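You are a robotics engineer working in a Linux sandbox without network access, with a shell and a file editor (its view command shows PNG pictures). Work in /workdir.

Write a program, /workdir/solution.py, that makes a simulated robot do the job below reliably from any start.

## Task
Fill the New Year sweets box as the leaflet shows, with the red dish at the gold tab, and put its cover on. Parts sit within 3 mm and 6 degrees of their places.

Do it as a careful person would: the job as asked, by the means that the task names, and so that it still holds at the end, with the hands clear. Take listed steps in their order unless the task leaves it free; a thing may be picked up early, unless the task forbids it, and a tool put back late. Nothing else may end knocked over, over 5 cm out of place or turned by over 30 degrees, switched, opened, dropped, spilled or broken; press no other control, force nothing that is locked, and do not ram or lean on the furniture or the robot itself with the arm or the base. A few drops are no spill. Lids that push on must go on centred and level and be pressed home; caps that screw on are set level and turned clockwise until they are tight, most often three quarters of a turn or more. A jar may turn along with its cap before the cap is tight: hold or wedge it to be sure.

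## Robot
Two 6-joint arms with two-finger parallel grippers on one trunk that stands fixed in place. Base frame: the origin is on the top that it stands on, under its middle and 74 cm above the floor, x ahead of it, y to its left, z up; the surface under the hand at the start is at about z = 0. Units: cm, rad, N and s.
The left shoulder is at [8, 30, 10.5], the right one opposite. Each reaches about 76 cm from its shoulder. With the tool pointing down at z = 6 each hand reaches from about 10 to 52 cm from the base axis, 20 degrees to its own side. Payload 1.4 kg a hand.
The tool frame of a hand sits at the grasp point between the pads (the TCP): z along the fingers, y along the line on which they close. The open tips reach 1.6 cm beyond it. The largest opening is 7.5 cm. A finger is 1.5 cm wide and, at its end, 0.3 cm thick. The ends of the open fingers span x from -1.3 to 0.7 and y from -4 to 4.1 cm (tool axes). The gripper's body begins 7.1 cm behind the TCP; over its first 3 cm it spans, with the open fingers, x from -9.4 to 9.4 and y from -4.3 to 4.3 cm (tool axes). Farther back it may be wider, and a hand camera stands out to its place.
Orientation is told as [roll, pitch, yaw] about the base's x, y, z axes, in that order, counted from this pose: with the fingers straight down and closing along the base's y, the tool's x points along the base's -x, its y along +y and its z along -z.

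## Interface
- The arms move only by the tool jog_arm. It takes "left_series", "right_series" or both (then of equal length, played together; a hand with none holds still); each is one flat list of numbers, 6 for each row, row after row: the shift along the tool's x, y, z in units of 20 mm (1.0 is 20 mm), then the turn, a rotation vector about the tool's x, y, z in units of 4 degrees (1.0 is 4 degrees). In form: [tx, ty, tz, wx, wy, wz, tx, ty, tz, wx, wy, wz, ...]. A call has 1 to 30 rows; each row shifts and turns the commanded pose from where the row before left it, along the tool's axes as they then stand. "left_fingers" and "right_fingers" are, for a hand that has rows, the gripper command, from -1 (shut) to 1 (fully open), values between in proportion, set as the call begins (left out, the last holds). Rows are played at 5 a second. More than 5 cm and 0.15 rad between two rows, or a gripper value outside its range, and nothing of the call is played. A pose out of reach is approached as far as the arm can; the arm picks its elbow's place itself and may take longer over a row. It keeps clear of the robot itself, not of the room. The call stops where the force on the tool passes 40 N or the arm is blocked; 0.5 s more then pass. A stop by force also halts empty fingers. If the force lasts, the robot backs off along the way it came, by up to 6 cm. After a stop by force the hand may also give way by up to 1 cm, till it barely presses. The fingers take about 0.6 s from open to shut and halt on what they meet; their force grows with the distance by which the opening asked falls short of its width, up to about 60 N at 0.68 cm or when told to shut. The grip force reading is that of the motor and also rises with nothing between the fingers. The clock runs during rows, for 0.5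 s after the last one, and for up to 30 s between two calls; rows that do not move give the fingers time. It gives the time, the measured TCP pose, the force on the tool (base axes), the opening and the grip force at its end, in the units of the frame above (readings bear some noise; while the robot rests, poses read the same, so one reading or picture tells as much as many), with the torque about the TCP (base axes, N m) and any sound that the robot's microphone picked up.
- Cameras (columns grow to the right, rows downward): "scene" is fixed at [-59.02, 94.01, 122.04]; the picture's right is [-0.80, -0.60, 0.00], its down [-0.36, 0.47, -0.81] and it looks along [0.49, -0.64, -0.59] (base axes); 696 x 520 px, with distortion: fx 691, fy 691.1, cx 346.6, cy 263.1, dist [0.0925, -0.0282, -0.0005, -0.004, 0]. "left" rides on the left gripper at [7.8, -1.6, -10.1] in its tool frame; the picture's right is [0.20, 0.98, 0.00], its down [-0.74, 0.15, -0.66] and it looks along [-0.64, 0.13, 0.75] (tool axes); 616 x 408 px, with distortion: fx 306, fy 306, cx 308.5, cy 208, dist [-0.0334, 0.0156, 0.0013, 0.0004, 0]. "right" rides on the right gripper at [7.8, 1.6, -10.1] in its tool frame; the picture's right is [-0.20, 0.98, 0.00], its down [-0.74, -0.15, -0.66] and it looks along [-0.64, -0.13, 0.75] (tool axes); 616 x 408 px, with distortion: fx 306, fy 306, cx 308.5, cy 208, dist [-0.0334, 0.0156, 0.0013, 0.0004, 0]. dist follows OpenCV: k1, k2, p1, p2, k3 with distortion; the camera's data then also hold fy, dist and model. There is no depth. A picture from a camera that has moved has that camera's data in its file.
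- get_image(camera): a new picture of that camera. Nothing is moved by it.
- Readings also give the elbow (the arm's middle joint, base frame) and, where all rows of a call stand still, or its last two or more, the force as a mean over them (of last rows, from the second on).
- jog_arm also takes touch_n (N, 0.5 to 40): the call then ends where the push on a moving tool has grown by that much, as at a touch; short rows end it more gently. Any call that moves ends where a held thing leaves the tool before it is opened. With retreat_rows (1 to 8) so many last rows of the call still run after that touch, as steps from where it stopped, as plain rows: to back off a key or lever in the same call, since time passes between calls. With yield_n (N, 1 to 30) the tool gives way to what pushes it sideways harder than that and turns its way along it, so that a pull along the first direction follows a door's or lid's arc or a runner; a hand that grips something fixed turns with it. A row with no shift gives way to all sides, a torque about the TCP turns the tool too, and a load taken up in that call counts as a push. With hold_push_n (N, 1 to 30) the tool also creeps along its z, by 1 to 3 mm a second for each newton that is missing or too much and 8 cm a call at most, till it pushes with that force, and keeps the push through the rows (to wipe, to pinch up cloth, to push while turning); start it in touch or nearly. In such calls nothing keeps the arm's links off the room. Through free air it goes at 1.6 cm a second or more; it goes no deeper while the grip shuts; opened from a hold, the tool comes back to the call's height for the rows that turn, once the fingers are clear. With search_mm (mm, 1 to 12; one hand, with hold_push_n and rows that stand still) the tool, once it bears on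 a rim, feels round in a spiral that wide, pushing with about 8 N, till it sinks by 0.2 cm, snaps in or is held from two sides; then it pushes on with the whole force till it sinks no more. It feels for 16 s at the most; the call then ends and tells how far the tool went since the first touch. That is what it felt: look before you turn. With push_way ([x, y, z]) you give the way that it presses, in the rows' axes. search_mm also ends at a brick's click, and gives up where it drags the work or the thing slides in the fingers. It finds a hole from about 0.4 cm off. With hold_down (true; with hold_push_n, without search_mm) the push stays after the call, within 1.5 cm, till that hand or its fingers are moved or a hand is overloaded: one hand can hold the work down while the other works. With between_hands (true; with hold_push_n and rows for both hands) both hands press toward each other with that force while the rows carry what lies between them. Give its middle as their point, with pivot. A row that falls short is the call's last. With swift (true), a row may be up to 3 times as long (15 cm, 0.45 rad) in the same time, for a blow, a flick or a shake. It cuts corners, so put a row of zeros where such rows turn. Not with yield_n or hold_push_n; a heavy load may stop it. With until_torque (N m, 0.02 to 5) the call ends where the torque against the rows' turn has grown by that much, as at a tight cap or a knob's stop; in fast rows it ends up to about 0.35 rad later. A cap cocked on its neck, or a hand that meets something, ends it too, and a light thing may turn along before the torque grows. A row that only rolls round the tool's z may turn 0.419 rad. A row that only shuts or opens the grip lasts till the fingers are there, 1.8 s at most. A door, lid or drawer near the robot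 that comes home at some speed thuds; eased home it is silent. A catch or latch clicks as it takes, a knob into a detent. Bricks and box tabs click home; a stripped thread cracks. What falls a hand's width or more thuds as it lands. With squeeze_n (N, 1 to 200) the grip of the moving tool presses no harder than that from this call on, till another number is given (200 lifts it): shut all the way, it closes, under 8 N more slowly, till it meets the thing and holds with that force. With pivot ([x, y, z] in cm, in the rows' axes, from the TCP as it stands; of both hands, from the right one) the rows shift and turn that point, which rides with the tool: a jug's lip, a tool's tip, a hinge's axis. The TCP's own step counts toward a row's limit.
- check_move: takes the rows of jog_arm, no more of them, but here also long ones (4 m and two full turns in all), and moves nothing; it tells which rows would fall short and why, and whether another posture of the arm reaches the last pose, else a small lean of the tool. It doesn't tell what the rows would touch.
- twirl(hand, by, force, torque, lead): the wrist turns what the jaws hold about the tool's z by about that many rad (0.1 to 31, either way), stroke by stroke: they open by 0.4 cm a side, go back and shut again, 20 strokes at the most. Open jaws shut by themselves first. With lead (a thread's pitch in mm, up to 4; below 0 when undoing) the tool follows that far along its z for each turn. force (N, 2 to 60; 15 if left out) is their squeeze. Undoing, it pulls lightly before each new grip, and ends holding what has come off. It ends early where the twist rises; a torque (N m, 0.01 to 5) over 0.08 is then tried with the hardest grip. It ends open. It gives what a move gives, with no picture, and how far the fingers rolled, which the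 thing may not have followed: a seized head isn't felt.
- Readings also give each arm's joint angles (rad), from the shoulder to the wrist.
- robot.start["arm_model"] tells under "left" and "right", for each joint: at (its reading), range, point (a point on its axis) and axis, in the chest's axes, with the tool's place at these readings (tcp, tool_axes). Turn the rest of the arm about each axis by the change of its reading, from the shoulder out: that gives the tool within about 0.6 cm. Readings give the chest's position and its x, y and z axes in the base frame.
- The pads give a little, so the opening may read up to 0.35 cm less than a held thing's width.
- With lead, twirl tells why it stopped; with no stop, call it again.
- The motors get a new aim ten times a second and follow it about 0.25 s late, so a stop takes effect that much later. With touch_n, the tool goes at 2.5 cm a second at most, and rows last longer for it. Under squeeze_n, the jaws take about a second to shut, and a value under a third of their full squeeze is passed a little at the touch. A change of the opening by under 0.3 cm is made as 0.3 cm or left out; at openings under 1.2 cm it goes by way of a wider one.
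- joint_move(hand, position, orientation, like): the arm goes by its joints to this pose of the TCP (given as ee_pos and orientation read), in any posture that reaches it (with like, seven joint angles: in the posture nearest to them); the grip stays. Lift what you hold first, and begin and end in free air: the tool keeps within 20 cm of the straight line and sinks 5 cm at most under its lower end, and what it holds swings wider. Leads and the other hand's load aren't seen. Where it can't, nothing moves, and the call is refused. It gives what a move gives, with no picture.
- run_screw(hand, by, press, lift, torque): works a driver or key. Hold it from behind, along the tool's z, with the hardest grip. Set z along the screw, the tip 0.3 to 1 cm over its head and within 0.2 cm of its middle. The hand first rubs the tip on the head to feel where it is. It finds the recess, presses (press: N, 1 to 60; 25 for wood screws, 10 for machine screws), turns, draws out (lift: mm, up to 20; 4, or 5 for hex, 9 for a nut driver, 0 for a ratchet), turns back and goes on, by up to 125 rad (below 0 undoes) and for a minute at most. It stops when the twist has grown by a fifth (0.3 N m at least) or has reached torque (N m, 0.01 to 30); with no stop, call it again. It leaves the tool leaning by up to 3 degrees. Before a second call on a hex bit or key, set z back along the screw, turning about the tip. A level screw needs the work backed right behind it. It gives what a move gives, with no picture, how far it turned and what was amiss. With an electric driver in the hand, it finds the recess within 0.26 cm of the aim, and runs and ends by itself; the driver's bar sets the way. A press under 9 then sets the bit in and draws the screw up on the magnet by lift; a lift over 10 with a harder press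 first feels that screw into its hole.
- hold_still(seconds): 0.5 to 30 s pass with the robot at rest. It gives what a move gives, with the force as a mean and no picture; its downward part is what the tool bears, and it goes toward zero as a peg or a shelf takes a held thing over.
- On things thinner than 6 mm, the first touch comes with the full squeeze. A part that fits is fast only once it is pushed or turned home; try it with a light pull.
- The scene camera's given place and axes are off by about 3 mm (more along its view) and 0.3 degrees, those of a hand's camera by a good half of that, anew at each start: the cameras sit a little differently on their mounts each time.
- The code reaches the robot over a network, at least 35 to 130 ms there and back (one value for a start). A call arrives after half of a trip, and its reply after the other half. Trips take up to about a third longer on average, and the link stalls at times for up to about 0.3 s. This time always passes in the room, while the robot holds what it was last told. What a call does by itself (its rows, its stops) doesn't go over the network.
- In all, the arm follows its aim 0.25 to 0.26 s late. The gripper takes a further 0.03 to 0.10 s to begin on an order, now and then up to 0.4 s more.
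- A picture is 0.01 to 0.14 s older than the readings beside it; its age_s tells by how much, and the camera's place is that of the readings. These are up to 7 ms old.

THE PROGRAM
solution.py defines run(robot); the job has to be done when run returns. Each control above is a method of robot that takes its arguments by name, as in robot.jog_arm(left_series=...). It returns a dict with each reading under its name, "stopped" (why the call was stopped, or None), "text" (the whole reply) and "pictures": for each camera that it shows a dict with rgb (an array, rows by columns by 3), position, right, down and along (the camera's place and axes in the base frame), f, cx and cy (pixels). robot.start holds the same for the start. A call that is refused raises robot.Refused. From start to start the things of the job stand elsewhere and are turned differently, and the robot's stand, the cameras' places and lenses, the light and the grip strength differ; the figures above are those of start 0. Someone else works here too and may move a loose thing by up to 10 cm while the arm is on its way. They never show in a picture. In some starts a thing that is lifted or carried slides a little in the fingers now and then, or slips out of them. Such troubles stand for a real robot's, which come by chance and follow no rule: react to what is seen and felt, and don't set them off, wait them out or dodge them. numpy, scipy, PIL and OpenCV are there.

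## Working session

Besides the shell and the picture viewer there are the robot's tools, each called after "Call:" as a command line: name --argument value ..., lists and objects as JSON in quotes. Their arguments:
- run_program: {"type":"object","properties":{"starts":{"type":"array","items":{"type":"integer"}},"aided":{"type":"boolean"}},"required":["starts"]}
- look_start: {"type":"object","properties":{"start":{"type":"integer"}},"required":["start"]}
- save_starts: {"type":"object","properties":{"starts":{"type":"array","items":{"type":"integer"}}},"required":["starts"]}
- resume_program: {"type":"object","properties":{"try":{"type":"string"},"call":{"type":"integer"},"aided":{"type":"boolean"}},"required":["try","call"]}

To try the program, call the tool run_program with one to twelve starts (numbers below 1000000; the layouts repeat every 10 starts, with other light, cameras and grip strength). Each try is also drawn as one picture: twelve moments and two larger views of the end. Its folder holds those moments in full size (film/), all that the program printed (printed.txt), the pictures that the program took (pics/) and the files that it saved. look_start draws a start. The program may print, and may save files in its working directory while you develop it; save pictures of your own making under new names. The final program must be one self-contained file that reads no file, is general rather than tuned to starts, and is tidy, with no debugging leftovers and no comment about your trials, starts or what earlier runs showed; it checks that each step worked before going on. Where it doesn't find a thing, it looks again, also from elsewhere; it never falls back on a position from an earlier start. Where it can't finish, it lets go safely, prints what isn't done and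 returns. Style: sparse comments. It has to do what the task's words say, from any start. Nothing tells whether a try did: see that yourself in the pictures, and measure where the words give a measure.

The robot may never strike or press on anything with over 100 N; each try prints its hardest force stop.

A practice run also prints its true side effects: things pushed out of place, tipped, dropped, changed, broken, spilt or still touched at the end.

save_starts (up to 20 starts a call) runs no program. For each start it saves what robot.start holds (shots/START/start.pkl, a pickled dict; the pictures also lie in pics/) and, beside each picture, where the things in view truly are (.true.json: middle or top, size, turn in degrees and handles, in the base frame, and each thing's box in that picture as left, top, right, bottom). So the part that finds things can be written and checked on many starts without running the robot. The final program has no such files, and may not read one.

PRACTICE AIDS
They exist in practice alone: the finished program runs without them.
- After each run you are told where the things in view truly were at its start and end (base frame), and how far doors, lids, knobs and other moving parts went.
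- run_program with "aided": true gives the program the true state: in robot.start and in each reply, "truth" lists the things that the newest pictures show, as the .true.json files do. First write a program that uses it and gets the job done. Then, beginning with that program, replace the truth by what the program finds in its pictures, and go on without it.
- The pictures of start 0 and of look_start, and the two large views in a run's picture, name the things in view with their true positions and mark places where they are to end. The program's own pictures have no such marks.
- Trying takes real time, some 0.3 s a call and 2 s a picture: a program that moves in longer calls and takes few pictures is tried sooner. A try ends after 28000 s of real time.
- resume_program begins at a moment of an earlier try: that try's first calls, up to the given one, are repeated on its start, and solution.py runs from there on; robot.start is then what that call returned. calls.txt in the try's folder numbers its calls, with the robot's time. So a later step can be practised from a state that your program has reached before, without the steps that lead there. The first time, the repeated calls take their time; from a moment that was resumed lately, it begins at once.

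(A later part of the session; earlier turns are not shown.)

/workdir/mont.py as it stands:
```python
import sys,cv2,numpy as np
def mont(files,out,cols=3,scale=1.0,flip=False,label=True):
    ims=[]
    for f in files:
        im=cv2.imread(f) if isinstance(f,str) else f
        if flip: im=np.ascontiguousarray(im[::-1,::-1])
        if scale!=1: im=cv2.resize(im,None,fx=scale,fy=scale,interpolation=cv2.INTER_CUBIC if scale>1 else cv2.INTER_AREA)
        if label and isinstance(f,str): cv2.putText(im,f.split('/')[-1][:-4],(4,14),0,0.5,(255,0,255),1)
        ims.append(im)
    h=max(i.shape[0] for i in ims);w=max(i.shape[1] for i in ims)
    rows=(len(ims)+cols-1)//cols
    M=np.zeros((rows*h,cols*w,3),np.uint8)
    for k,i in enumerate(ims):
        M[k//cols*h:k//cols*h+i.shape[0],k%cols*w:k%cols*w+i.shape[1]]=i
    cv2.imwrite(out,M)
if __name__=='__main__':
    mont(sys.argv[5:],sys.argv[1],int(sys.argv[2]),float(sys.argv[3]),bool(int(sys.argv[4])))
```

```bash
cd /workdir; cat src/e_world.py
```

```text
# ---------------------------------------------------------------- what stands where

LEAFLET_WIDTH, LEAFLET_HEIGHT = 42., 30.
LEAFLET_UP = np.array([np.sin(.49), 0, np.cos(.49)])
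MODEL_ERROR = np.diag(np.square([.07, .07, .07, .004, .004, .008]))
CALIBRATION_SPREAD = np.r_[[.08] * 6, [3.] * 3, [.15] * 3, [.003] * 3]


def find_leaflet(view):
    """Pose of the middle of the standing leaflet's front foot, or None."""
    paper = np.log((view.image[..., 2] + .02) / (view.image[..., 0] + .02)).clip(0, .25) * ramp(view.hsv[..., 2], .45, .7)
    paper = cv2.GaussianBlur(paper, (0, 0), 1.5)
    rings = []
    for grow in (-.9, 1.2):
        y, low, high = LEAFLET_WIDTH / 2 + grow, -grow, LEAFLET_HEIGHT + grow
        ring = edge(np.array([[-y, low], [y, low], [y, high], [-y, high]]), 0, 1, AWAY, '', step=3.5)['point']
        rings.append(ring[:, :1] * [0, 1, 0] + ring[:, 1:2] * LEAFLET_UP)
    feet = at_height(np.mgrid[35:80:1., -65:45:1.].reshape(2, -1).T, 0)
    best = (.03, None)
    for yaw in np.radians(np.arange(-40, 41, 4)):
        inner, outer = [view.read(paper, feet[:, None] + ring @ about_z(yaw).T).mean(1) for ring in rings]
        i = (inner - outer).argmax()
        best = max(best, (inner[i] - outer[i], upright(*feet[i, :2], yaw)), key=lambda found: found[0])
    debug('leaflet', best[0])  #dbg
    return best[1]


def leaflet_clearance(points):
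    ahead = points @ np.cross(LEAFLET_UP, [0, 1, 0])
    return np.maximum(ahead, np.abs(points[:, 1]) - LEAFLET_WIDTH / 2).min()


def seat_of(name):
    """Where a part belongs, in the box's frame."""
    if name in SECTORS:
        return upright(0, 0, SECTORS.index(name) * np.pi / 3) @ pose([DISH_CENTRE, 0, FLOOR])
    return pose([0, 0, FLANGE if name == 'cover' else FLOOR])


def turned_like(name, place, model):
    """The place; for a round thing, turned about its axis as the model is."""
    return place if name in SECTORS else place @ upright(0, 0, yaw_of(inv(place) @ model))


def offset(name, target, place):
    return difference(turned_like(name, target, place), place)


def standing(T, covariance):
    """The measured pose T, drawn toward standing level on the table."""
    bound = [2, 3, 4]
    miss = difference(T, upright(*T[:2, 3], yaw_of(T)))[bound]
    both = covariance[np.ix_(bound, bound)] + np.diag(np.square([.1, .005, .005]))
    return nudged(T, covariance[:, bound] @ np.linalg.solve(both, miss))


class Stay:
    """A thing's time at one place on the table, with its sightings by the hand camera."""

    def __init__(self, place, anchor=None):
        self.place, self.anchor, self.sightings = np.r_[place[:2, 3], yaw_of(place)], anchor, []


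class World:
    """Keeps the things' poses and calibrates the arm on them.

    A thing stands on the table (stays), is seated (in_box), is held, or else lies askew.
    """

    def __init__(self, robot, arm):
        self.robot, self.arm = robot, arm
        self.given_mount = inv(arm.reading) @ camera_pose(robot.start['pictures'][arm.side])
        self.mount_error = np.zeros(6)
        self.poses, self.stays, self.history, self.in_box, self.seen = {}, {}, [], {}, {}
        self.sure, self.handled, self.tab_seen, self.pictures = set(), set(), False, 0
        self.held, self.in_hand, self.leaflet = None, None, None

    @property
    def mount(self):
        return nudged(self.given_mount, self.mount_error)

    def overview(self, names):
        """Rough places from the scene camera."""
        picture = self.robot.get_image(camera='scene')['pictures']['scene']
        view = View(picture, camera_pose(picture))
        log_view(view, None, {})  #dbg
        if self.leaflet is None:
            self.leaflet = find_leaflet(view)
        for name in names:
            score, place = search(view, name, pose([30, -28, 0]), (36, 62))[0]
            if score > .82:
                self.poses[name] = place
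                self.stays[name] = Stay(place, anchor=place[:2, 3].copy())

    def clearance(self, points, without=()):
        gaps = [points[:, 2].min()]
        gaps += [SHAPES[name].clearance(apply(inv(place), points)) for name, place in self.poses.items()
                 if name not in without and name != self.held]
        if self.leaflet is not None:
            gaps.append(leaflet_clearance(apply(inv(self.leaflet), points)) - 1.2)
        return min(gaps)

    def hand_view(self):
        picture = self.robot.get_image(camera=self.arm.side)['pictures'][self.arm.side]
        q = self.arm.chain.inverse(camera_pose(picture) @ inv(self.given_mount))
        q = self.arm.q if q is None else q
        view = View(picture, self.arm.tool(q) @ self.mount)
        view.free[-82:] = 0
        for side in (1, -1):
            sections = apply(inv(self.mount), finger_sections(self.arm.opening, side))
            for lower, upper, margin in zip(sections, sections[1:], (4, 7, 10)):
                view.blank(np.vstack([lower, upper]), margin)
        return view, q

    def obstacles(self, view, without):
        return [(SHAPES[name], inv(view.camera) @ self.poses[name]) for name in SHAPES if name in self.sure - set(without)]

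    def fit(self, view, name, place, spread, reach):
        """Fits a thing near the place; the box is fitted together with the rims of the dishes in it."""
        inside = {other: seat for other, seat in self.in_box.items() if name == 'box' and other != 'cover'}
        parts = [(SHAPES[name], SHAPES[name].edges, pose())] + [(SHAPES[n], SHAPES[n].rim, seat) for n, seat in inside.items()]
        return Fit(view, parts, inv(view.camera) @ place, self.obstacles(view, [name, *inside]), spread, reach)

    def is_on_table(self, view, name, fit):
        T, slack = view.camera @ fit.pose, 1 if self.pictures > 4 else 5
        if name in self.handled and length((T - self.poses['box'])[:2, 3]) < 14:
            return False
        return lean_of(T) < .07 * slack and abs(T[2, 3]) < (.3 + .03 * length(fit.pose[:3, 3])) * slack

    def is_credible(self, view, name, fit, quality=.5, count=45):
        if fit.quality < quality or fit.count < count:
            return False
        if not (self.is_on_table(view, name, fit) or name in self.handled and 0 < (view.camera @ fit.pose)[2, 3] < 8):
            return False
        if name in ('box', 'cover'):
            return True
        shape = SHAPES[name]
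        sweets = shape.sweets[in_sight(view, shape, fit.pose, shape.sweets, self.obstacles(view, [name]))]
        return len(sweets) > 3 and sample(view.map(CONTENTS[name]), view.pixels(apply(fit.pose, sweets))).mean() > .3

    def follow(self, view, name):
        """The fit of the held thing; None if it does not show."""
        fits = []
        for reach, shift, turn in ((.4, .3, .04), (1.2, 1., .2), (2.5, 1., .4)):
            if all(fit.quality < .65 for fit in fits):
                fits.append(self.fit(view, name, self.poses[name], [shift] * 3 + [turn] * 3, reach))
        debug('  follow', name, [f'{f.quality:.2f}/{f.count:.0f}' for f in fits])  #dbg
        best = max(fits, key=lambda fit: fit.merit)
        return best if best.quality > .4 and best.count > 20 else None

    def guesses(self, view, name, centre, span, least):
        """Rough poses of a thing that stands on the table."""
        found = [place for score, place in search(view, name, upright(*centre, 0), span) if score > least]
        if name != 'box':
            return found
        yaw = yaw_of(self.poses[name]) if name in self.sure else 0
        found = [upright(*place[:2, 3], yaw + turn) for place in found for turn in (0, .35, -.35)]
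        return found + [place @ inv(seat) for dish, seat in self.in_box.items() if dish in SECTORS
                        for score, place in search(view, dish, upright(*centre, 0, FLOOR), span + 9)[:1] if score > .7]

    def askew_guesses(self, view, name, centre, span):
        """Rough poses of a thing that lies on others."""
        leans = [(0, 0, 1.), (0, 0, 3.5)] + [(lean, way, 2.5) for lean, ways in ((.35, 6), (.7, 8)) for way in np.arange(ways) * 2 * np.pi / ways]
        frames = [pose([*centre, z], rotation(about_z(way)[:, 0] * lean)) for lean, way, z in leans]
        found = [match for frame in frames for match in search(view, name, frame, span)[:2]]
        return [place for score, place in sorted(found, key=lambda match: -match[0])[:8] if score > .45]

    def recognise(self, view, name, wanted):
        """The fit of a thing, near its last place or else farther off; None if it does not show."""
        fits = []

        def best():
            return max((fit for fit in fits if self.is_credible(view, name, fit)), key=lambda fit: fit.merit, default=None)

        if name in self.sure and self.pictures > 3:
            spread = (1, 1, .4, .03, .03, .15) if name in self.stays or name == 'box' else (.7, .7, .7, .1, .1, .1)
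            fits.append(self.fit(view, name, self.poses[name], spread, .7))
            seat = self.poses['box'] @ seat_of(name)
            if name in self.handled and length((self.poses[name] - seat)[:2, 3]) < 6:
                seated = self.fit(view, name, seat, (.4, .4, .03, .003, .003, .03), .5 if name == 'cover' else .3)
                debug('  as seated', name, f'{seated.quality:.2f}/{seated.count:.0f}', f'{fits[0].quality:.2f}/{fits[0].count:.0f}')  #dbg
                if seated.merit > .75 * fits[0].merit and self.is_credible(view, name, seated, .45, 30):
                    return seated
            if fits[0].quality > .6 and fits[0].count > 30:
                return fits[0]
        elif name != 'box' and self.pictures < 4:
            return None
        if name in self.sure:
            centre, span = self.poses[name][:2, 3], 13
        else:
            centre, span = apply(view.camera, np.array([0, 0, 1.2 * view.camera[2, 3]]))[:2], 28
        spread = (3, 3, 3, .1, .1, .3) if self.pictures < 5 else (2, 2, .6, .04, .04, .3)
        guesses = self.guesses(view, name, centre, span, .35 if wanted else .65)
        fits += [self.fit(view, name, guess, spread, 1.8 if name == 'box' else 1.2) for guess in guesses]
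        if wanted and name in self.handled and (best() is None or best().quality < .7):
            fits += [self.fit(view, name, guess, (2, 2, 2, .25, .25, .3), 1.2) for guess in self.askew_guesses(view, name, centre, span)]
        if wanted: debug('  sought', name, [f'{f.quality:.2f}/{f.count:.0f}' for f in fits])  #dbg
        return best()

    def look(self, *wanted):
        """Takes a hand picture and updates what it shows. Returns the poses as measured in this picture."""
        view, q = self.hand_view()
        self.pictures += 1
        fits = {}
        if self.held:
            self.poses[self.held] = self.arm.tool(q) @ self.in_hand
        for name in sorted(SHAPES, key=lambda name: (name != self.held, name != 'box')):
            if name == self.held:
                fit = self.follow(view, name)
            else:
                fit = (name in wanted or name not in self.in_box) and self.recognise(view, name, name in wanted)
            if fit:
                fits[name] = fit
                self.record(view, q, name, fit)
        self.calibrate()
        view.camera = self.arm.tool(q) @ self.mount
        if 'box' in fits and not self.in_box:
            self.seek_tab(view, fits['box'])
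        self.seen = {name: standing(view.camera @ fit.pose, fit.covariance) if name in self.stays else view.camera @ fit.pose
                     for name, fit in fits.items()}
        for name in self.handled & set(self.seen) - {self.held}:
            self.judge_seat(name)
        self.poses.update({name: self.poses['box'] @ seat for name, seat in self.in_box.items()})
        if self.held in self.seen:
            self.in_hand = inv(self.arm.tool(q)) @ self.seen[self.held]
        log_view(view, q, fits, self)  #dbg
        return self.seen

    def judge_seat(self, name):
        miss = offset(name, self.seen.get('box', self.poses['box']) @ seat_of(name), self.seen[name])
        if length(miss[:2]) < 3: debug('seated?', name, miss[:3] * 10, np.degrees(miss[3:]))  #dbg
        self.in_box.pop(name, None)
        if length(miss[:2]) < (.22 if name == 'cover' else .45) and abs(miss[2]) < .4 and length(miss[3:]) < .07:
            self.in_box[name] = seat_of(name) @ upright(*np.clip(.6 * miss[[0, 1, 5]], [-.12, -.12, -.02], [.12, .12, .02]))

    def record(self, view, q, name, fit):
        self.sure.add(name)
        self.poses[name] = view.camera @ fit.pose
        if name == self.held or name in self.handled and not self.is_on_table(view, name, fit):
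            self.stays.pop(name, None)
            return
        place, stay = standing(self.poses[name], fit.covariance), self.stays.get(name)
        distance = length(fit.pose[:3, 3])
        moved = length(place[:2, 3] - stay.place[:2]) if stay else np.inf
        if stay and not stay.sightings:
            stay = Stay(place, stay.anchor if moved < 7 else None)
        elif moved > (.045 * distance if self.pictures > 4 else 8):
            if moved < np.inf: debug('  new stay', name, moved)  #dbg
            stay = Stay(place)
        if not stay.sightings:
            self.history.append(stay)
        self.stays[name], self.poses[name] = stay, place
        covariance = fit.covariance + MODEL_ERROR * (distance / 20) ** 2
        stay.sightings.append((q, fit.pose, np.linalg.inv(np.linalg.cholesky(covariance)), SYMMETRY[name]))
        if name == 'box':
            self.poses.update({other: place @ seat for other, seat in self.in_box.items()})

    def seek_tab(self, view, fit):
        box = view.camera @ fit.pose
        patch = np.mgrid[13.9:14.9:.3, -1.2:1.3:.4].reshape(2, -1).T
        gold = [view.read(view.map('gold'), apply(box @ upright(0, 0, k * np.pi / 3), at_height(patch, .6))).mean() for k in range(6)]
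        if max(gold) > .4 and sorted(gold)[-2] < .15:
            turn = upright(0, 0, np.argmax(gold) * np.pi / 3)
            if not self.tab_seen or np.argmax(gold): debug('tab', np.array(gold))  #dbg
            if np.argmax(gold):
                both = np.kron(np.eye(2), turn[:3, :3])
                fit.pose, fit.covariance = fit.pose @ turn, both.T @ fit.covariance @ both
                self.stays['box'].place[2] += yaw_of(turn)
                self.poses['box'] = self.poses['box'] @ turn
            self.tab_seen = True

    def calibrate(self):
        """Least squares for joint offsets, base shift, camera mount and the things' places, over all sightings."""
        arm, size = self.arm, 15 + 3 * len(self.history)
        for _ in range(4 if self.pictures < 8 else 2):
            normal, gradient = np.zeros((size, size)), np.zeros(size)
            for i, stay in enumerate(self.history):
                own = np.arange(15 + 3 * i, 18 + 3 * i)
                columns = np.r_[:15, own]
                for q, seen, whiten, symmetry in stay.sightings:
                    miss, slopes = self.sighting_miss(q, seen, upright(*stay.place), symmetry)
                    miss, slopes = whiten @ miss, whiten @ slopes
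                    weight = 1 / (1 + miss @ miss / (16 if self.pictures > 4 else 4000))
                    normal[np.ix_(columns, columns)] += weight * slopes.T @ slopes
                    gradient[columns] += weight * slopes.T @ miss
                normal[own, own] += .01
                if stay.anchor is not None:
                    miss = stay.place[:2] - stay.anchor
                    weight = 1 / (1 + miss @ miss / 4)
                    normal[own[:2], own[:2]] += weight
                    gradient[own[:2]] += weight * miss
            normal[:15, :15] += np.diag(CALIBRATION_SPREAD ** -2)
            gradient[:15] += np.r_[arm.offsets, arm.shift, self.mount_error] / CALIBRATION_SPREAD ** 2
            step = -np.linalg.solve(normal, gradient)
            arm.offsets, arm.shift, self.mount_error = arm.offsets + step[:6], arm.shift + step[6:9], self.mount_error + step[9:15]
            for stay, change in zip(self.history, step[15:].reshape(-1, 3)):
                stay.place += change
        for name, stay in self.stays.items():
            self.poses[name] = upright(*stay.place)

    def sighting_miss(self, q, seen, place, symmetry):
        arm = self.arm
        frames = [pose(arm.shift) @ frame for frame in arm.chain.frames(q + arm.offsets)]
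        camera = frames[-1] @ arm.chain.tool @ self.mount
        measured = camera @ seen
        spare = symmetry * round(wrap(yaw_of(measured) - yaw_of(place)) / symmetry)
        place = place @ upright(0, 0, spare)
        joint_axes = np.array([frame[:3, :3] @ axis for frame, axis in zip(frames, arm.chain.axes)])
        joint_points = np.array([apply(frame, point) for frame, point in zip(frames, arm.chain.points)])
        none, camera_axes = np.zeros((3, 3)), camera[:3, :3].T
        shifts = np.vstack([np.cross(joint_axes, measured[:3, 3] - joint_points), np.eye(3), camera_axes,
                            np.cross(camera_axes, measured[:3, 3] - camera[:3, 3]), -np.diag([1., 1, 0])])
        turns = np.vstack([joint_axes, none, none, camera_axes, -np.diag([0, 0, 1.])])
        return difference(place, measured), np.c_[shifts @ place[:3, :3], turns @ place[:3, :3]].T
```

```bash
cd /workdir; cat src/f_job.py src/z_debug.py
```

```text
# ---------------------------------------------------------------- the job

OPENINGS = {**dict.fromkeys(SECTORS, 2.), 'purple': 3.4, 'cover': 5.}
WIDTHS = {**dict.fromkeys(SECTORS, .25), 'purple': 1.45, 'cover': 2.45}
TIP_HEIGHTS = {**dict.fromkeys(SECTORS, 1.65), 'purple': 2.8, 'cover': 6.3}
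LEVELS = {**dict.fromkeys(STEPS, ((4.7, .18), (2.65, .12))), 'cover': ((4.8, .3), (3.5, .2), (1.75, .1))}
SIGHT_LINE = np.array([-np.sin(.42), -.06, np.cos(.42)])


def carry_height(name):
    return 7.2 if name == 'cover' else 5.3


def hand_axes(yaw, tilt):
    return about_z(yaw) @ rotation([0, -tilt, 0]) @ FINGERS_DOWN


def grasps_of(name):
    """Tool poses in the thing's frame, each with a penalty."""
    if name in SECTORS:
        wall = sector_outline(DISH_WALL / 2)
        walls = [(wall[-1], wall[0], (.5, .35, .65), 0), (wall[0], wall[1], (.55, .35, .7), 1), (wall[-2], wall[-1], (.45, .3, .65), 1)]
        walls += [(wall[i], wall[i + 1], (.5,), 1.5) for i in range(2, 6)]
        bites = [(a + (b - a) * share, np.arctan2(*(b - a)[::-1]) + flip, penalty + .1 * i)
                 for a, b, shares, penalty in walls for i, share in enumerate(shares) for flip in (0, np.pi)]
    else:
        bites = [((0, 0), 0, 0)]
    grasps = []
    for (bite, yaw, penalty), tilt in itertools.product(bites, np.radians([-28, -14, 0, 10, 20, 28, 36, 43, 50, 57])):
        grasp = pose([*bite, 0], hand_axes(yaw, tilt)) @ pose(-BITE)
        lowest = apply(grasp, finger_sections(0, 1))[..., 2].min()
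        grasps.append((raised(grasp, TIP_HEIGHTS[name] - lowest), penalty + 2 * max(tilt, -2 * tilt)))
    return grasps


def turns_of(name):
    return [upright(0, 0, yaw) for yaw in ([0] if name in SECTORS else np.radians(np.arange(0, 360, 10)))]


def through(stops):
    return [q for a, b in zip(stops, stops[1:]) for q in np.linspace(a, b, int(np.abs(b - a).max() / .05) + 2)[1:]]


class Job:
    def __init__(self, robot):
        self.robot = robot
        self.arm = Arm(robot, 'right')
        self.world = World(robot, self.arm)
        self.failed = []

    # ---- moving about

    def room(self, T, points, without=()):
        """Clearance of points that ride on the tool, from the things and from the arm's own foot."""
        points = apply(T, points)
        own = min(length(points[:, :2] - self.arm.base).min() - 5.8, self.arm.polar(T[:3, 3])[0] - 14)
        return min(own, self.world.clearance(points, without))

    def is_clear(self, path):
        points = hand_points(self.arm.opening)
        if self.world.held:
            points = np.vstack([points, apply(self.world.in_hand, SHAPES[self.world.held].hull)])
        needed = min(.6, self.room(self.arm.tool(), points) - .1)
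        return all(self.room(self.arm.tool(q), points) > needed for q in path)

    def perch(self, q):
        """A raised, drawn-in posture with the azimuth and the roll of q."""
        high = self.arm.reach(pose(self.arm.cartesian(30, 0, 18), hand_axes(0, .3)))
        return np.r_[q[0], high[1:5], q[5]]

    def free_routes(self, goal):
        start = self.arm.q
        for stops in ([], [self.perch((start + goal) / 2)], [self.perch(start), self.perch(goal)]):
            yield through([start, *stops, goal])

    def is_allowed(self, T):
        """Whether the robot can take the pose without meeting itself."""
        start, goal, above = self.arm.q, self.arm.joints(T), self.arm.joints(raised(T, 5.))
        return goal is not None and above is not None and self.arm.can_follow(through([start, self.perch(start), self.perch(goal), above, goal]))

    def level_routes(self, T, goal):
        """Paths on which the held thing stays level."""
        arm, start = self.arm, self.arm.tool()
        turn = (goal - arm.q) @ [1, 0, 0, 0, 0, -1]
        turn += wrap(yaw_of(T @ inv(start)) - turn)
        rest = rotation_vector((about_z(turn) @ start[:3, :3]).T @ T[:3, :3])
        a, b = [np.r_[arm.polar(end[:3, 3]), end[2, 3]] for end in (start, T)]
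        count = int(max(length(T[:3, 3] - start[:3, 3]) / 1.5, abs(turn) / .08, length(rest) / .05)) + 1
        for inward, upward in ((0, 0), (0, 2), (6, 0), (-6, 0), (6, 3), (-6, 3), (12, 0)):
            path = []
            for t in np.linspace(0, 1, count + 1)[1:]:
                place = a + (b - a) * t + np.array([-inward, 0, upward]) * min(1, 4 * t, 4 - 4 * t)
                path.append(arm.joints(pose(arm.cartesian(*place), about_z(turn * t) @ start[:3, :3] @ rotation(rest * t)), .005))
            if all(q is not None for q in path):
                yield path

    def travel(self, T):
        goal = self.arm.joints(T, .005)
        if goal is None:
            return False
        for path in self.level_routes(T, goal) if self.world.held else self.free_routes(goal):
            if self.is_clear(path) and self.arm.can_follow(path):
                return self.arm.play(self.thinned(path), pace=2.2 if self.world.held else 4.)
        debug('NO ROUTE', T[:3, 3])  #dbg
        return False

    @staticmethod
    def thinned(path):
        return path[::-1][::2][::-1]

    def park_left_arm(self):
        left = Arm(self.robot, 'left')
        radius, azimuth = left.polar(left.reading[:3, 3])
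        stops = [(radius, azimuth, 14.), (30., (azimuth + 1.4) / 2, 15.), (24., 1.4, 15.)]
        left.play([left.reach(pose(left.cartesian(*stop), hand_axes(stop[1], .15))) for stop in stops], pace=4.)

    # ---- looking

    def view_from(self, target, roll, distance=25., least_tilt=0.):
        """Moves so that the hand camera sees the target clear of the fingers."""
        azimuth = self.arm.polar(target)[1]
        for tilt in np.arange(least_tilt, 1., .15):
            R = about_z(azimuth) @ rotation([0, -tilt, 0]) @ hand_axes(roll, 0)
            for far in (distance, distance + 5, distance + 10):
                T = pose(np.r_[target[:2], 2.] - R @ (far * SIGHT_LINE + self.world.mount[:3, 3]), R)
                points = hand_points(self.arm.opening)
                if (self.arm.joints(T, .06) is not None and apply(T, points)[:, 2].min() > 8.5
                        and self.room(T, points) > 1.5 and self.travel(T)):
                    return True
        return False

    def find(self, name):
        """Looks at a thing where it is thought to be, then by the scene camera, then all over the table."""
        world = self.world
        for attempt in range(2):
            if name in world.poses:
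                for roll in (0, .9, -.9):
                    if self.view_from(world.poses[name][:3, 3], roll) and name in world.look(name):
                        return
            world.sure.discard(name)
            if attempt == 0:
                world.overview([name])
        sweep = [(26, azimuth, -1.5) for azimuth in (-.9, -1.5, -.3, .3, .9)] + [(50, azimuth, 0) for azimuth in (.9, .3, -.3, -.9, -1.5)]
        for radius, azimuth, roll in sweep:
            if self.view_from(self.arm.cartesian(radius, azimuth, 0), roll, 28.) and name in world.look(name):
                return
        raise Trouble(f'the {name} part is not to be found')

    def survey(self):
        world = self.world
        self.park_left_arm()
        self.arm.grip(OPENINGS['red'])
        world.overview(SHAPES)
        self.find('box')
        for roll, distance, tilt, aside in ((1.3, 25, 0, 0), (-1.3, 25, 0, 0), (0, 30, .4, 0), (-.6, 24, 0, -8), (1.9, 25, 0, 0), (-1.9, 25, 0, 0)):
            if world.pictures < 5 or not world.tab_seen:
                if self.view_from(world.poses['box'][:3, 3] + [aside, 0, 0], roll, distance, tilt):
                    world.look('box')
        if not world.tab_seen:
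            raise Trouble('the gold tab is not to be found')
        for name in sorted(STEPS, key=lambda name: name not in world.poses):
            if name not in world.sure:
                self.find(name)

    # ---- planning

    def effort(self, name, place, grasp):
        """How awkward it is to hold the thing at this place and to lift it; inf if it cannot be done."""
        T = place @ grasp
        ends = [self.arm.joints(T, .05)]
        ends.append(None if ends[0] is None else self.arm.joints(raised(T, max(4.5, carry_height(name) + .9 - place[2, 3]))))
        if ends[1] is None:
            return np.inf
        points = hand_points(OPENINGS[name] + .3)
        room = self.room(T, points, [name])
        if room < .25 or SHAPES[name].clearance(apply(grasp, points), with_knob=False) < .05:
            return np.inf
        stretch = max(0, .55 - ends[1][2]) + abs(ends[0][4] - np.pi / 2) / 2
        failures = sum(length(difference(T, other) * [1, 1, 1, 6, 6, 6]) < 1.5 for other in self.failed)
        return .1 / min(self.arm.chain.margin(q) for q in ends) + .4 / room + 3 * stretch + 2 * failures

    def holds(self, name, place, grasp):
        """Ways to hold the thing at the place, as (effort, tool pose), easiest first."""
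        rated = [(self.effort(name, place @ turn, grasp), place @ turn @ grasp) for turn in turns_of(name)]
        return sorted([pair for pair in rated if pair[0] < np.inf], key=lambda pair: pair[0])

    def options(self, name, place):
        """Grasps that work at the place, as (effort, tool pose, grasp), easiest first."""
        return sorted([(penalty + effort, T, grasp) for grasp, penalty in grasps_of(name)
                       for effort, T in self.holds(name, place, grasp)[:1]], key=lambda option: option[0])

    def first_allowed(self, moves):
        """The easiest of the moves (effort, tool pose to take, tool pose to leave, spot) that the robot allows."""
        for move in sorted(moves, key=lambda move: move[0])[:12]:
            if self.is_allowed(move[1]) and self.is_allowed(move[2]):
                return move
            debug('  not allowed', move[0], move[1][:3, 3], move[2][:3, 3])  #dbg
        return np.inf, None, None, None

    def plan(self, name):
        """The tool pose to take the thing with, and a spot for a regrasp if no grasp leads straight into the box."""
        here, seat = self.world.poses[name], self.world.poses['box'] @ seat_of(name)
        picks = self.options(name, here)
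        best = self.first_allowed([(first + second, take, leave, None) for first, take, grasp in picks
                                   for second, leave in self.holds(name, seat, grasp)[:1]])
        debug('plan', name, len(picks), 'direct', best[0])  #dbg
        if best[0] > (4.5 if name in SECTORS else 12):
            finals, staged = self.options(name, seat)[:4], []
            for spot in itertools.islice(self.free_spots(name, here), 200):
                last = min((final + effort for final, _, grasp in finals for effort, _ in self.holds(name, spot, grasp)[:1]), default=np.inf)
                if last < best[0] - 1:
                    way = .05 * length((spot - here)[:2, 3])
                    staged += [(way + first + second + last, take, leave, spot) for first, take, grasp in picks[:8]
                               for second, leave in self.holds(name, spot, grasp)[:1]]
            staged = self.first_allowed(staged)
            debug('  staged', staged[0])  #dbg
            best = staged if staged[0] < np.inf else best
        if best[0] == np.inf:
            raise Trouble('there is no way to take it')
        return best[1], best[3]

    def free_spots(self, name, near):
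        """Free places on the table, within the spread of the things, nearest first."""
        world = self.world
        table = cv2.convexHull(np.array([self.arm.base, *[stay.place[:2] for stay in world.history]], np.float32))
        spots = [self.arm.cartesian(radius, azimuth, 0) for radius in range(23, 48, 3) for azimuth in np.arange(-2, 1.3, 3 / radius)]
        for spot in sorted(spots, key=lambda spot: length(spot - near[:3, 3])):
            if cv2.pointPolygonTest(table, (spot[0], spot[1]), True) > -2:
                for turn in np.radians(np.arange(0, 360, 30)) if name in SECTORS else [0]:
                    place = upright(*spot[:2], yaw_of(near) + turn)
                    if world.clearance(apply(raised(place, 2.), SHAPES[name].hull), [name]) > 1.8:
                        yield place

    # ---- handling

    def pick(self, name, T):
        """Takes the thing with the tool pose T and lifts it. Returns False if it has to be planned anew."""
        arm, world = self.arm, self.world
        planned, way = world.poses[name], world.poses[name][:3, 2]
        arm.grip(OPENINGS[name])
        self.failed.append(T)
        if not self.travel(raised(T, 4.5, way)):
            raise Trouble('there is no way to it')
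        if name not in world.look(name):
            raise Trouble('it is not in sight')
        place, grasp = turned_like(name, world.seen[name], planned), inv(planned) @ T
        change = difference(planned, place)
        debug('pick', name, change, 'grasp', grasp[:3, 3], np.degrees(np.arccos(-grasp[2, 2])), 'lean', np.degrees(lean_of(place)))  #dbg
        if length(change[:3]) > 1.2 or length(change[3:]) > .15 or self.effort(name, place, grasp) == np.inf:
            return False
        T, way = place @ grasp, place[:3, 2]
        if not arm.arrive(raised(T, 2.4, way), .15, 2) or arm.lower(T, 1.3, way) > .5:
            raise Trouble('the fingers did not get down to it')
        world.in_hand = taken = inv(arm.tool()) @ place
        world.handled.add(name)
        world.stays.pop(name, None)
        arm.grip(0)
        debug('gripped', arm.opening, arm.reply['right_finger_force'], arm.reply['right_wrist_force'], (arm.tool()[:3, 3] - T[:3, 3]) * 10)  #dbg
        if abs(arm.opening - WIDTHS[name]) > .2 + .15 * WIDTHS[name] or arm.opening < .08:
            raise Trouble('the fingers did not shut on it')
        world.held = name
        self.failed.pop()
        arm.rise(max(2., carry_height(name) + .4 - apply(place, SHAPES[name].hull)[:, 2].min()))
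        if name not in world.look() and name not in world.look():
            raise Trouble('it does not show in the hand')
        slide = offset(name, taken, world.in_hand)
        debug('in hand', slide[:3] * 10, np.degrees(slide[3:]), arm.opening)  #dbg
        if slide[2] < -.5 or length(slide[3:]) > .2:
            raise Trouble('it has slid in the fingers')
        return True

    def tool_for(self, name, place):
        """The tool pose that brings the held thing to the place; round things keep their present turn."""
        return turned_like(name, place, self.arm.tool() @ self.world.in_hand) @ inv(self.world.in_hand)

    def carry(self, name, place):
        """Brings the held thing over the place."""
        holds = self.holds(name, place, inv(self.world.in_hand))[:6] or [(np.inf, self.tool_for(name, place))]
        return any(self.travel(raised(T, carry_height(name) + .3 - place[2, 3])) for _, T in holds)

    def release(self):
        arm, world = self.arm, self.world
        name, world.held = world.held, None
        world.poses[name] = arm.tool() @ world.in_hand
        arm.grip(OPENINGS[name])
        arm.rise(5.)

    def set_down(self, name, spot):
        if not self.carry(name, spot):
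            return False
        self.world.look()
        if self.world.clearance(apply(raised(spot, 2.), SHAPES[name].hull)) < .5:
            return False
        T = self.tool_for(name, spot)
        self.arm.arrive(raised(T, 1.5), .3, 1)
        if self.arm.lower(raised(T, -.2)) > 1.:
            self.arm.rise(3.)
            return False
        self.release()
        self.world.look(name)
        return True

    def sight(self, name):
        """How far the held thing is from its seat."""
        for _ in range(2):
            seen = self.world.look('box')
            if 'box' in seen and name in seen:
                return offset(name, seen['box'] @ seat_of(name), seen[name])
        raise Trouble('it or the box does not show')

    def insert(self, name):
        """Lowers the held thing to its seat, lining it up above each rim that it has to pass."""
        arm, world, seat = self.arm, self.world, seat_of(name)
        for _ in range(3):
            if not self.carry(name, world.poses['box'] @ seat):
                raise Trouble('there is no way to carry it')
            if length(self.sight(name)[:2]) < 1.5:
                break
        for level, tolerance in LEVELS[name]:
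            for attempt in range(5):
                goal = raised(self.tool_for(name, world.seen['box'] @ seat), level - seat[2, 3])
                if attempt == 0 and level < 4:
                    arm.lower(goal, 1.2)
                else:
                    arm.arrive(goal, .1, 3)
                miss = self.sight(name)
                debug('insert', level, attempt, miss[:3] * 10, np.degrees(miss[3:]), arm.opening)  #dbg
                if length(miss[:2]) + 3 * abs(miss[5]) < tolerance + .02 * attempt:
                    break
        arm.lower(raised(self.tool_for(name, world.seen['box'] @ seat), -.12))
        miss = self.sight(name)
        debug('bottom', miss[:3] * 10, np.degrees(miss[3:]))  #dbg
        if miss[2] > .55:
            arm.rise(carry_height(name) + .3 - seat[2, 3] - miss[2])
            return False
        self.release()
        world.stays.pop('box', None)
        world.look('box', name)
        return True

    def free_hand(self):
        """Puts down what is held, if possible on a free spot, and lifts the hand."""
        arm, world = self.arm, self.world
        name = world.held
        try:
            if name:
                low = apply(arm.tool() @ world.in_hand, SHAPES[name].hull)[:, 2].min()
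                if low < carry_height(name) - .3:
                    arm.rise(carry_height(name) + .3 - low)
                here = arm.tool() @ world.in_hand
                spots = (spot for spot in self.free_spots(name, here) if self.holds(name, spot, inv(world.in_hand)))
                if not any(self.set_down(name, spot) for spot in itertools.islice(spots, 8)):
                    arm.lower(raised(arm.tool(), -carry_height(name) - 1))
                    self.release()
                return
        except Slipped:
            pass
        self.let_go()

    def let_go(self):
        arm, world = self.arm, self.world
        if world.held:
            world.poses[world.held] = arm.tool() @ world.in_hand
        name, world.held, arm.gripping = world.held, None, False
        if arm.opening > .08:
            arm.grip(max(arm.opening, OPENINGS[name] if name else arm.opening + 1.5 * (arm.opening < 1.9)))
        arm.rise(np.clip(14 - arm.tool()[2, 3], 3, 8))

    def transfer(self, name):
        self.failed = []
        save_state(self, name)  #dbg
        for attempt in range(12):
            try:
                if name not in self.world.sure or attempt and name not in self.world.seen:
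                    self.find(name)
                if name in self.world.in_box:
                    return
                T, spot = self.plan(name)
                if not self.pick(name, T):
                    continue
                if not (self.set_down(name, spot) if spot is not None else any(self.insert(name) for _ in range(3))):
                    raise Trouble('it did not go down to its place')
            except Slipped as trouble:
                debug('SLIPPED', name, trouble)  #dbg
                self.let_go()
                self.world.seen = {}
            except Trouble as trouble:
                debug('TROUBLE', name, trouble)  #dbg
                self.free_hand()
                self.world.seen = {}
        raise Trouble(f'the {name} part would not go in')


def run(robot):
    job = Job(robot)
    job.survey()
    debug('cal', np.degrees(job.arm.offsets), job.arm.shift, job.world.mount_error[:3], np.degrees(job.world.mount_error[3:]))  #dbg
    for n, T in job.world.poses.items(): debug(n, T[:2, 3], np.degrees(yaw_of(T)))  #dbg
    for name in STEPS[:NSTEPS]:
        job.transfer(name)
    job.travel(job.arm.tool(job.perch(job.arm.q)))
import pickle, time
LOG = []
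np.set_printoptions(precision=2, suppress=True, linewidth=220)
ROBOT = []
def debug(*a):
    with open('debug.txt', 'a') as f: print(*[round(float(x), 2) if isinstance(x, (float, np.floating)) else x for x in a], file=f)
def log_view(view, q, fits, w=None):
    e = dict(picture={k: v for k, v in view.picture.items() if k != 'rgb'}, camera=view.camera, q=q)
    e['jpg'] = cv2.imencode('.png', view.picture['rgb'])[1]
    e['fits'] = {n: (f.pose, f.quality, f.count, f.expected) for n, f in fits.items()}
    if w:
        e.update(opening=w.arm.opening, poses=dict(w.poses), sure=set(w.sure), held=w.held, in_hand=w.in_hand, in_box=dict(w.in_box), cal=np.r_[w.arm.offsets, w.arm.shift, w.mount_error], mount=w.mount, leaflet=w.leaflet, n=w.pictures)
        debug('LOOK', len(LOG), 't', w.arm.reply['clock'], 'tcp', w.arm.tool(q)[:3, 3], ' '.join(f'{n}:{f.quality:.2f}/{f.count:.0f}' for n, f in fits.items()))
    LOG.append(e)
    with open('log.pkl', 'ab') as f: pickle.dump(e, f)
import sys, types
def _register():
    m = types.ModuleType(__name__); m.__dict__.update(globals()); sys.modules[__name__] = m
def save_state(job, tag):
    _register()
    robot = job.robot
    job.robot = job.arm.robot = job.world.robot = None
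    pickle.dump(job, open(f'state_{tag}.pkl', 'wb'))
    job.robot = job.arm.robot = job.world.robot = robot
    debug('STATE', tag, 'clock', job.arm.reply['clock'], 'pictures', job.world.pictures)
def load_state(robot, path):
    _register()
    job = pickle.load(open(path, 'rb'))
    job.robot = job.arm.robot = job.world.robot = robot
    return job
```

```bash
cd /workdir; ls runs/013_start5 runs/013_start5/film; grep -n "" runs/013_start5/debug.txt | sed -n '/STATE white/,/STATE yellow/p' | cut -c1-220; cat dev.py show.py; cat ba3.py
```

```text
runs/013_start5:
calls.txt
debug.txt
film
film.png
log.pkl
pics
printed.txt
solution.py
state_blue.pkl
state_cover.pkl
state_end.pkl
state_green.pkl
state_pink.pkl
state_purple.pkl
state_red.pkl
state_white.pkl
state_yellow.pkl

runs/013_start5/film:
00_0s.png
01_20s.png
02_52s.png
03_78s.png
04_105s.png
05_133s.png
06_175s.png
07_222s.png
08_274s.png
09_341s.png
10_422s.png
11_494s.png
186:STATE white clock 214.5 pictures 43
187:plan white 117 direct 1.87
188:LOOK 44 t 224.2 tcp [ 12.22 -60.22   7.44] white:0.80/110
189:pick white [-0.07 -0.08  0.42 -0.01 -0.   -0.  ] grasp [-3.6   0.1   3.25] 0.0 lean 0.65
190:  arrive [-0.83  2.43  2.08] [ 3.23 -7.95  2.99 -5.08  5.87  1.89]
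191:  arrive [-1.05  0.74  0.77] [  0.57 -11.96   5.81  -4.98   5.08   0.74]
192:  lower 1.24 [-0.81  0.78  0.19] [0.9, -1.0, 1.3] 1.95
193:  lower 0.0 [-1.08  0.04 -0.41] [0.1, 0.5, 0.6] 1.95
194:gripped 0.26 60.0 [0.1, -0.7, 2.5] [-0.98 -0.16 -0.6 ]
195:  follow white ['0.71/88']
196:LOOK 45 t 233.9 tcp [ 12.14 -60.27   7.85] white:0.71/88
197:in hand [-1.54  0.4  -0.3 ] [-0.51 -0.39  0.01] 0.26
198:  follow white ['0.78/98']
199:  sought box ['0.00/1', '0.71/80']
200:  new stay box 12.1
201:LOOK 46 t 241.7 tcp [ 35.39 -20.2    8.37] white:0.78/98 box:0.71/80 purple:0.75/41
202:  follow white ['0.84/106']
203:LOOK 47 t 245.4 tcp [ 21.59 -10.65   8.83] white:0.84/106 box:0.75/252
204:  arrive [-0.22  1.89 -2.59] [  7.84  -9.52   9.32 -11.83  12.67   9.92]
205:  arrive [ 0.46  0.74 -0.04] [  9.56  -6.94   6.23 -11.    14.84  12.61]
206:  follow white ['0.86/109']
207:LOOK 48 t 248.3 tcp [ 21.81 -10.54   8.77] white:0.86/109 box:0.74/242
208:insert 4.7 0 [ 1.8   0.89 36.93] [-0.18  0.13  0.37] 0.26
209:  arrive [-0.6   0.85  0.06] [12.35 -4.5   3.72 -9.14 14.23 11.52]
210:  arrive [ 0.41  0.15 -0.07] [13.15 -3.4   2.35 -9.18 15.9  10.04]
211:  follow white ['0.85/108']
212:LOOK 49 t 251.3 tcp [ 21.88 -10.66   8.77] white:0.85/108 box:0.75/246
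213:insert 4.7 1 [ 0.59  0.52 36.86] [-0.04  0.22  0.19] 0.26
214:  lower 1.03 [-0.87 -0.82 -0.02] [0.2, 0.3, -0.9] 0.26
215:  lower 0.0 [ 0.98 -0.5  -0.44] [-0.2, -0.4, -1.2] 0.26
216:  follow white ['0.78/99']
217:LOOK 50 t 254.2 tcp [ 21.93 -10.74   6.71] white:0.78/99 box:0.74/215
218:insert 2.65 0 [-0.73 -0.64 15.81] [-0.22  0.07 -0.17] 0.26
219:  lower 1.13 [ 0.89 -0.64  0.29] [-0.7, -0.4, -0.6] 0.26
220:  lower 0.57 [ 0.55 -0.58 -0.54] [1.0, 0.9, -1.6] 0.26
221:  lower 0.0 [ 0.72 -0.51  1.83] [-0.4, -0.3, 0.7] 0.26
222:  follow white ['0.86/98']
223:LOOK 51 t 258.0 tcp [ 21.9  -10.72   5.15] white:0.86/98 box:0.71/195
224:bottom [-0.91 -0.33  0.75] [ 0.    0.09 -0.28]
225:  as seated white 0.89/112 0.90/113
226:seated? white [-0.73 -0.38  0.23] [-0.02  0.01 -0.4 ]
227:LOOK 52 t 261.9 tcp [ 21.72 -10.67   9.62] box:0.78/284 white:0.89/112
228:STATE yellow clock 261.9 pictures 52
import pickle,json,glob,time,sys
from mont import mont
for f in sorted(glob.glob('/workdir/src/[a-y]_*.py')): exec(compile(open(f).read(),f,'exec'))
np.set_printoptions(precision=2,suppress=True,linewidth=220)
NAME={'ginger dish':'red','lotus seed dish':'green','coconut dish':'blue','melon seed dish':'yellow','kumquat dish':'white','winter melon dish':'pink','peanut dish':'purple','lacquer sweets box':'box','sweets box cover':'cover'}
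def truth_poses(things):
    if isinstance(things,dict): things=things['things']
    out={}
    for o in things:
        n=NAME.get(o['name'])
        if n: out[n]=upright(o['centre'][0],o['centre'][1],np.radians(o['yaw']+(-90 if n=='box' else 90)),o['foot_top_z'][0])
        if n=='box': out[n]=out[n]@pose([-.9,0,0])
    return out
def shot(s): return pickle.load(open(f'/workdir/shots/{s}/start.pkl','rb')),truth_poses(json.load(open(f'/workdir/shots/{s}/pics/000_scene.true.json')))
def draw(view,fits,s=2,flip=True,shade=True):
    rgb=view.picture['rgb']
    if shade: rgb=(rgb*(.6+.4*view.free[...,None])+(1-view.free[...,None])*[0,0,50]).clip(0,255).astype(np.uint8)
    im=cv2.resize(np.ascontiguousarray(rgb[...,::-1]),None,fx=s,fy=s,interpolation=cv2.INTER_CUBIC)
    for f in fits:
        if not hasattr(f,'edges'): continue
        uv=(view.pixels(apply(f.pose,f.edges['point']))+.5)*s-.5
        for p,g in zip(uv,f.agreeing): cv2.circle(im,tuple(int(x) for x in np.round(p*8)),8,(0,255,0) if g else (255,0,255),-1,cv2.LINE_AA,3)
    return np.ascontiguousarray(im[::-1,::-1]) if flip else im
def reading_pose(r,side):
    o=r[side+'_orientation'];return pose(r[side+'_ee_pos'],about_z(o[2])@rotation([0,o[1],0])@rotation([o[0],0,0])@FINGERS_DOWN)
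def debug(*a): print(*a)
def log_view(*a): pass
def load(run):
    d=glob.glob(f'/workdir/runs/{run}*')[0] if not run.startswith('/') else run;L=[]
    with open(d+'/log.pkl','rb') as f:
        while True:
            try: e=pickle.load(f)
            except EOFError: break
            e['picture']['rgb']=cv2.imdecode(e.pop('jpg'),1);L.append(e)
    return L
def view_of(e):
    v=View(e['picture'],e['camera'])
    if e['q'] is not None:
        v.free[-82:]=0
        for side in(1,-1):
            S=apply(inv(e['mount']),finger_sections(e['opening'],side))
            for a,b,m in zip(S,S[1:],(4,7,10)): v.blank(np.vstack([a,b]),m)
    return v
class FakeRobot:
    def __init__(s,start): s.start=start
    def check_move(s,**k): return 'every row is in reach'
def job_of(run,e):
    st=int(run.split('start')[1]);R=FakeRobot(shot(st%20 if st<20 else st%10)[0]);j=Job(R);w=j.world
    j.arm.offsets,j.arm.shift=e['cal'][:6],e['cal'][6:9];j.arm.q=j.arm.aim=e['q'];j.arm.opening=e['opening']
    w.given_mount=e['mount'];w.poses=dict(e['poses']);w.sure=set(e['sure']);w.held=e['held'];w.in_hand=e['in_hand'];w.in_box=dict(e['in_box']);w.pictures=e['n']
    w.stays={n:Stay(T) for n,T in w.poses.items() if abs(T[2,3])<.3 and n!=w.held};w.history=list(w.stays.values())
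    w.handled=set(w.poses)-set(w.stays);w.leaflet=e.get('leaflet',upright(56,-27,0))
    return j
"""show.py run idx... : draws logged views with their fits"""
from dev import *
run=sys.argv[1];L=load(run);ims=[]
for i in map(int,sys.argv[2:]):
    e=L[i];v=view_of(e)
    fits=[]
    for n,(P,q,c,x) in e['fits'].items():
        loc=inv(v.camera)
        others=[(SHAPES[o],loc@T) for o,T in e['poses'].items() if o!=n and o in e['sure']]
        inside={o:t for o,t in e['in_box'].items() if n=='box' and o!='cover'};others=[(SHAPES[o],loc@T) for o,T in e['poses'].items() if o!=n and o in e['sure'] and o not in inside];f=Fit(v,[(SHAPES[n],SHAPES[n].edges,pose())]+[(SHAPES[o],SHAPES[o].rim,t) for o,t in inside.items()],P,others,(.01,.01,.01,.001,.001,.001),.1);fits.append(f)
    im=draw(v,fits,s=1.5 if e['q'] is not None else 1.2,flip=e['q'] is not None)
    for n,(P,q,c,x) in e['fits'].items():
        p=v.pixels(P[:3,3])*1.5;p=(np.array(im.shape[1::-1])-p).clip(20,[im.shape[1]-80,im.shape[0]-10])
        cv2.putText(im,f'{n} {q:.2f}',tuple(int(t) for t in p),0,.55,(255,255,0),2)
    cv2.putText(im,str(i),(5,25),0,.8,(0,255,255),2)
    c=np.zeros((624,924,3),np.uint8);c[:im.shape[0],:im.shape[1]]=im[:624,:924];ims.append(c)
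while len(ims)%2 and len(ims)>1: ims.append(ims[0]*0)
cv2.imwrite('/tmp/a.png',np.vstack([np.hstack(ims[i:i+2]) for i in range(0,len(ims),2)]))
from dev import *
from scipy.optimize import least_squares
def mk(**p):
    foot=edge(circle(p['rb'],48),p['hb'],1,FACING,'gold',1.5,step=9);foot['face']=.5*foot['face']+.86*UP
    edges=[edge(circle(p['R'],120),p['H'],1,AWAY,'glass',step=9),edge(circle(p['Rb'],120),p['zb'],-1,FACING,'glass',1,step=9,top=False),edge(circle(p['rk'],36),p['hk'],1,AWAY,'gold',step=9),foot]
    return Shape(circle(13.35),circle(1.,4),5.6,5.6,edges,opaque=False)
obs=[]
for run in sys.argv[1:]:
    L=load(run);nh=0
    for i,e in enumerate(L):
        if 'cover' not in e['fits']: continue
        v=view_of(e);z=None
        if e['held']=='cover':
            nh+=1
            if nh>4: continue
        else: z=FLANGE if 'cover' in e['in_box'] else 0
        others=[(SHAPES[o],inv(v.camera)@T) for o,T in e['poses'].items() if o!='cover' and o in e['sure']]
        obs.append([v,e['fits']['cover'][0],others,z,run,i,e])
par=dict(R=13.35,H=5.56,Rb=13.1,zb=0.,rk=1.24,hk=8.27,rb=1.585,hb=5.87);free=['H','Rb','rk','rb','hb','hk']
for it in range(6):
    sh=mk(**par);data=[]
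    D=np.array([(mk(**{**par,f:par[f]+1e-5}).edges['point']-sh.edges['point'])/1e-5 for f in free]);key={p.tobytes():i for i,p in enumerate(sh.edges['point'])}
    for o in obs:
        E=visible_edges(o[0],[(sh,sh.edges,pose())],o[1],o[2])
        idx=np.array([np.abs(sh.edges['point']-p).sum(1).argmin() for p in E['point']])
        data.append((idx,match_edges(o[0],E,o[1],[6,5,4,3,2.5,2][it])))
    n=len(free)
    def res(x):
        out=[]
        for i,(o,(idx,(q,nn,g))) in enumerate(zip(obs,data)):
            P=sh.edges['point'][idx]+np.tensordot(x[:n],D[:,idx],1);T=nudged(o[1],x[n+6*i:][:6])
            out.append(((o[0].pixels(apply(T,P))-q)*nn).sum(1)*np.sqrt(g));out.append([x[n+6*i+5]*100])
            if o[3] is not None:
                Tw=o[0].camera@T;out.append([(Tw[2,3]-o[3])/.4,Tw[0,2]/.02,Tw[1,2]/.02])
        return np.concatenate(out+[x[:n],[(x[n-1]+par['hk']-8.27)*50]])
    s=least_squares(res,np.zeros(n+6*len(obs)),loss='cauchy',f_scale=[2,1.5,1,.7,.5,.5][it],max_nfev=12)
    for f,d in zip(free,s.x): par[f]+=float(d)
    for i,o in enumerate(obs): o[1]=nudged(o[1],s.x[n+6*i:][:6])
    print({k:round(v,3) for k,v in par.items()},'mad',np.median(np.abs(s.fun[s.fun!=0])).round(3))
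sh=mk(**par);ims=[]
for o in obs:
    f=Fit(o[0],[(sh,sh.edges,pose())],o[1],o[2],(.3,.3,.3,.04,.04,.04),.1);e=o[6];T=o[0].camera@f.pose
    print(o[4],o[5],o[3],round(f.quality,2),round(f.count),T[:3,3],np.degrees(T[:2,2]),'tool',(e['mount']@f.pose@pose([0,0,7.6]))[:3,3] if o[3] is None else '','sd',np.sqrt(np.diag(f.covariance))[:3]*10)
    ims.append(draw(o[0],[f],1.5))
mont([ims[i] for i in(1,2,4,len(ims)-1)],'/tmp/a.png',2)
```

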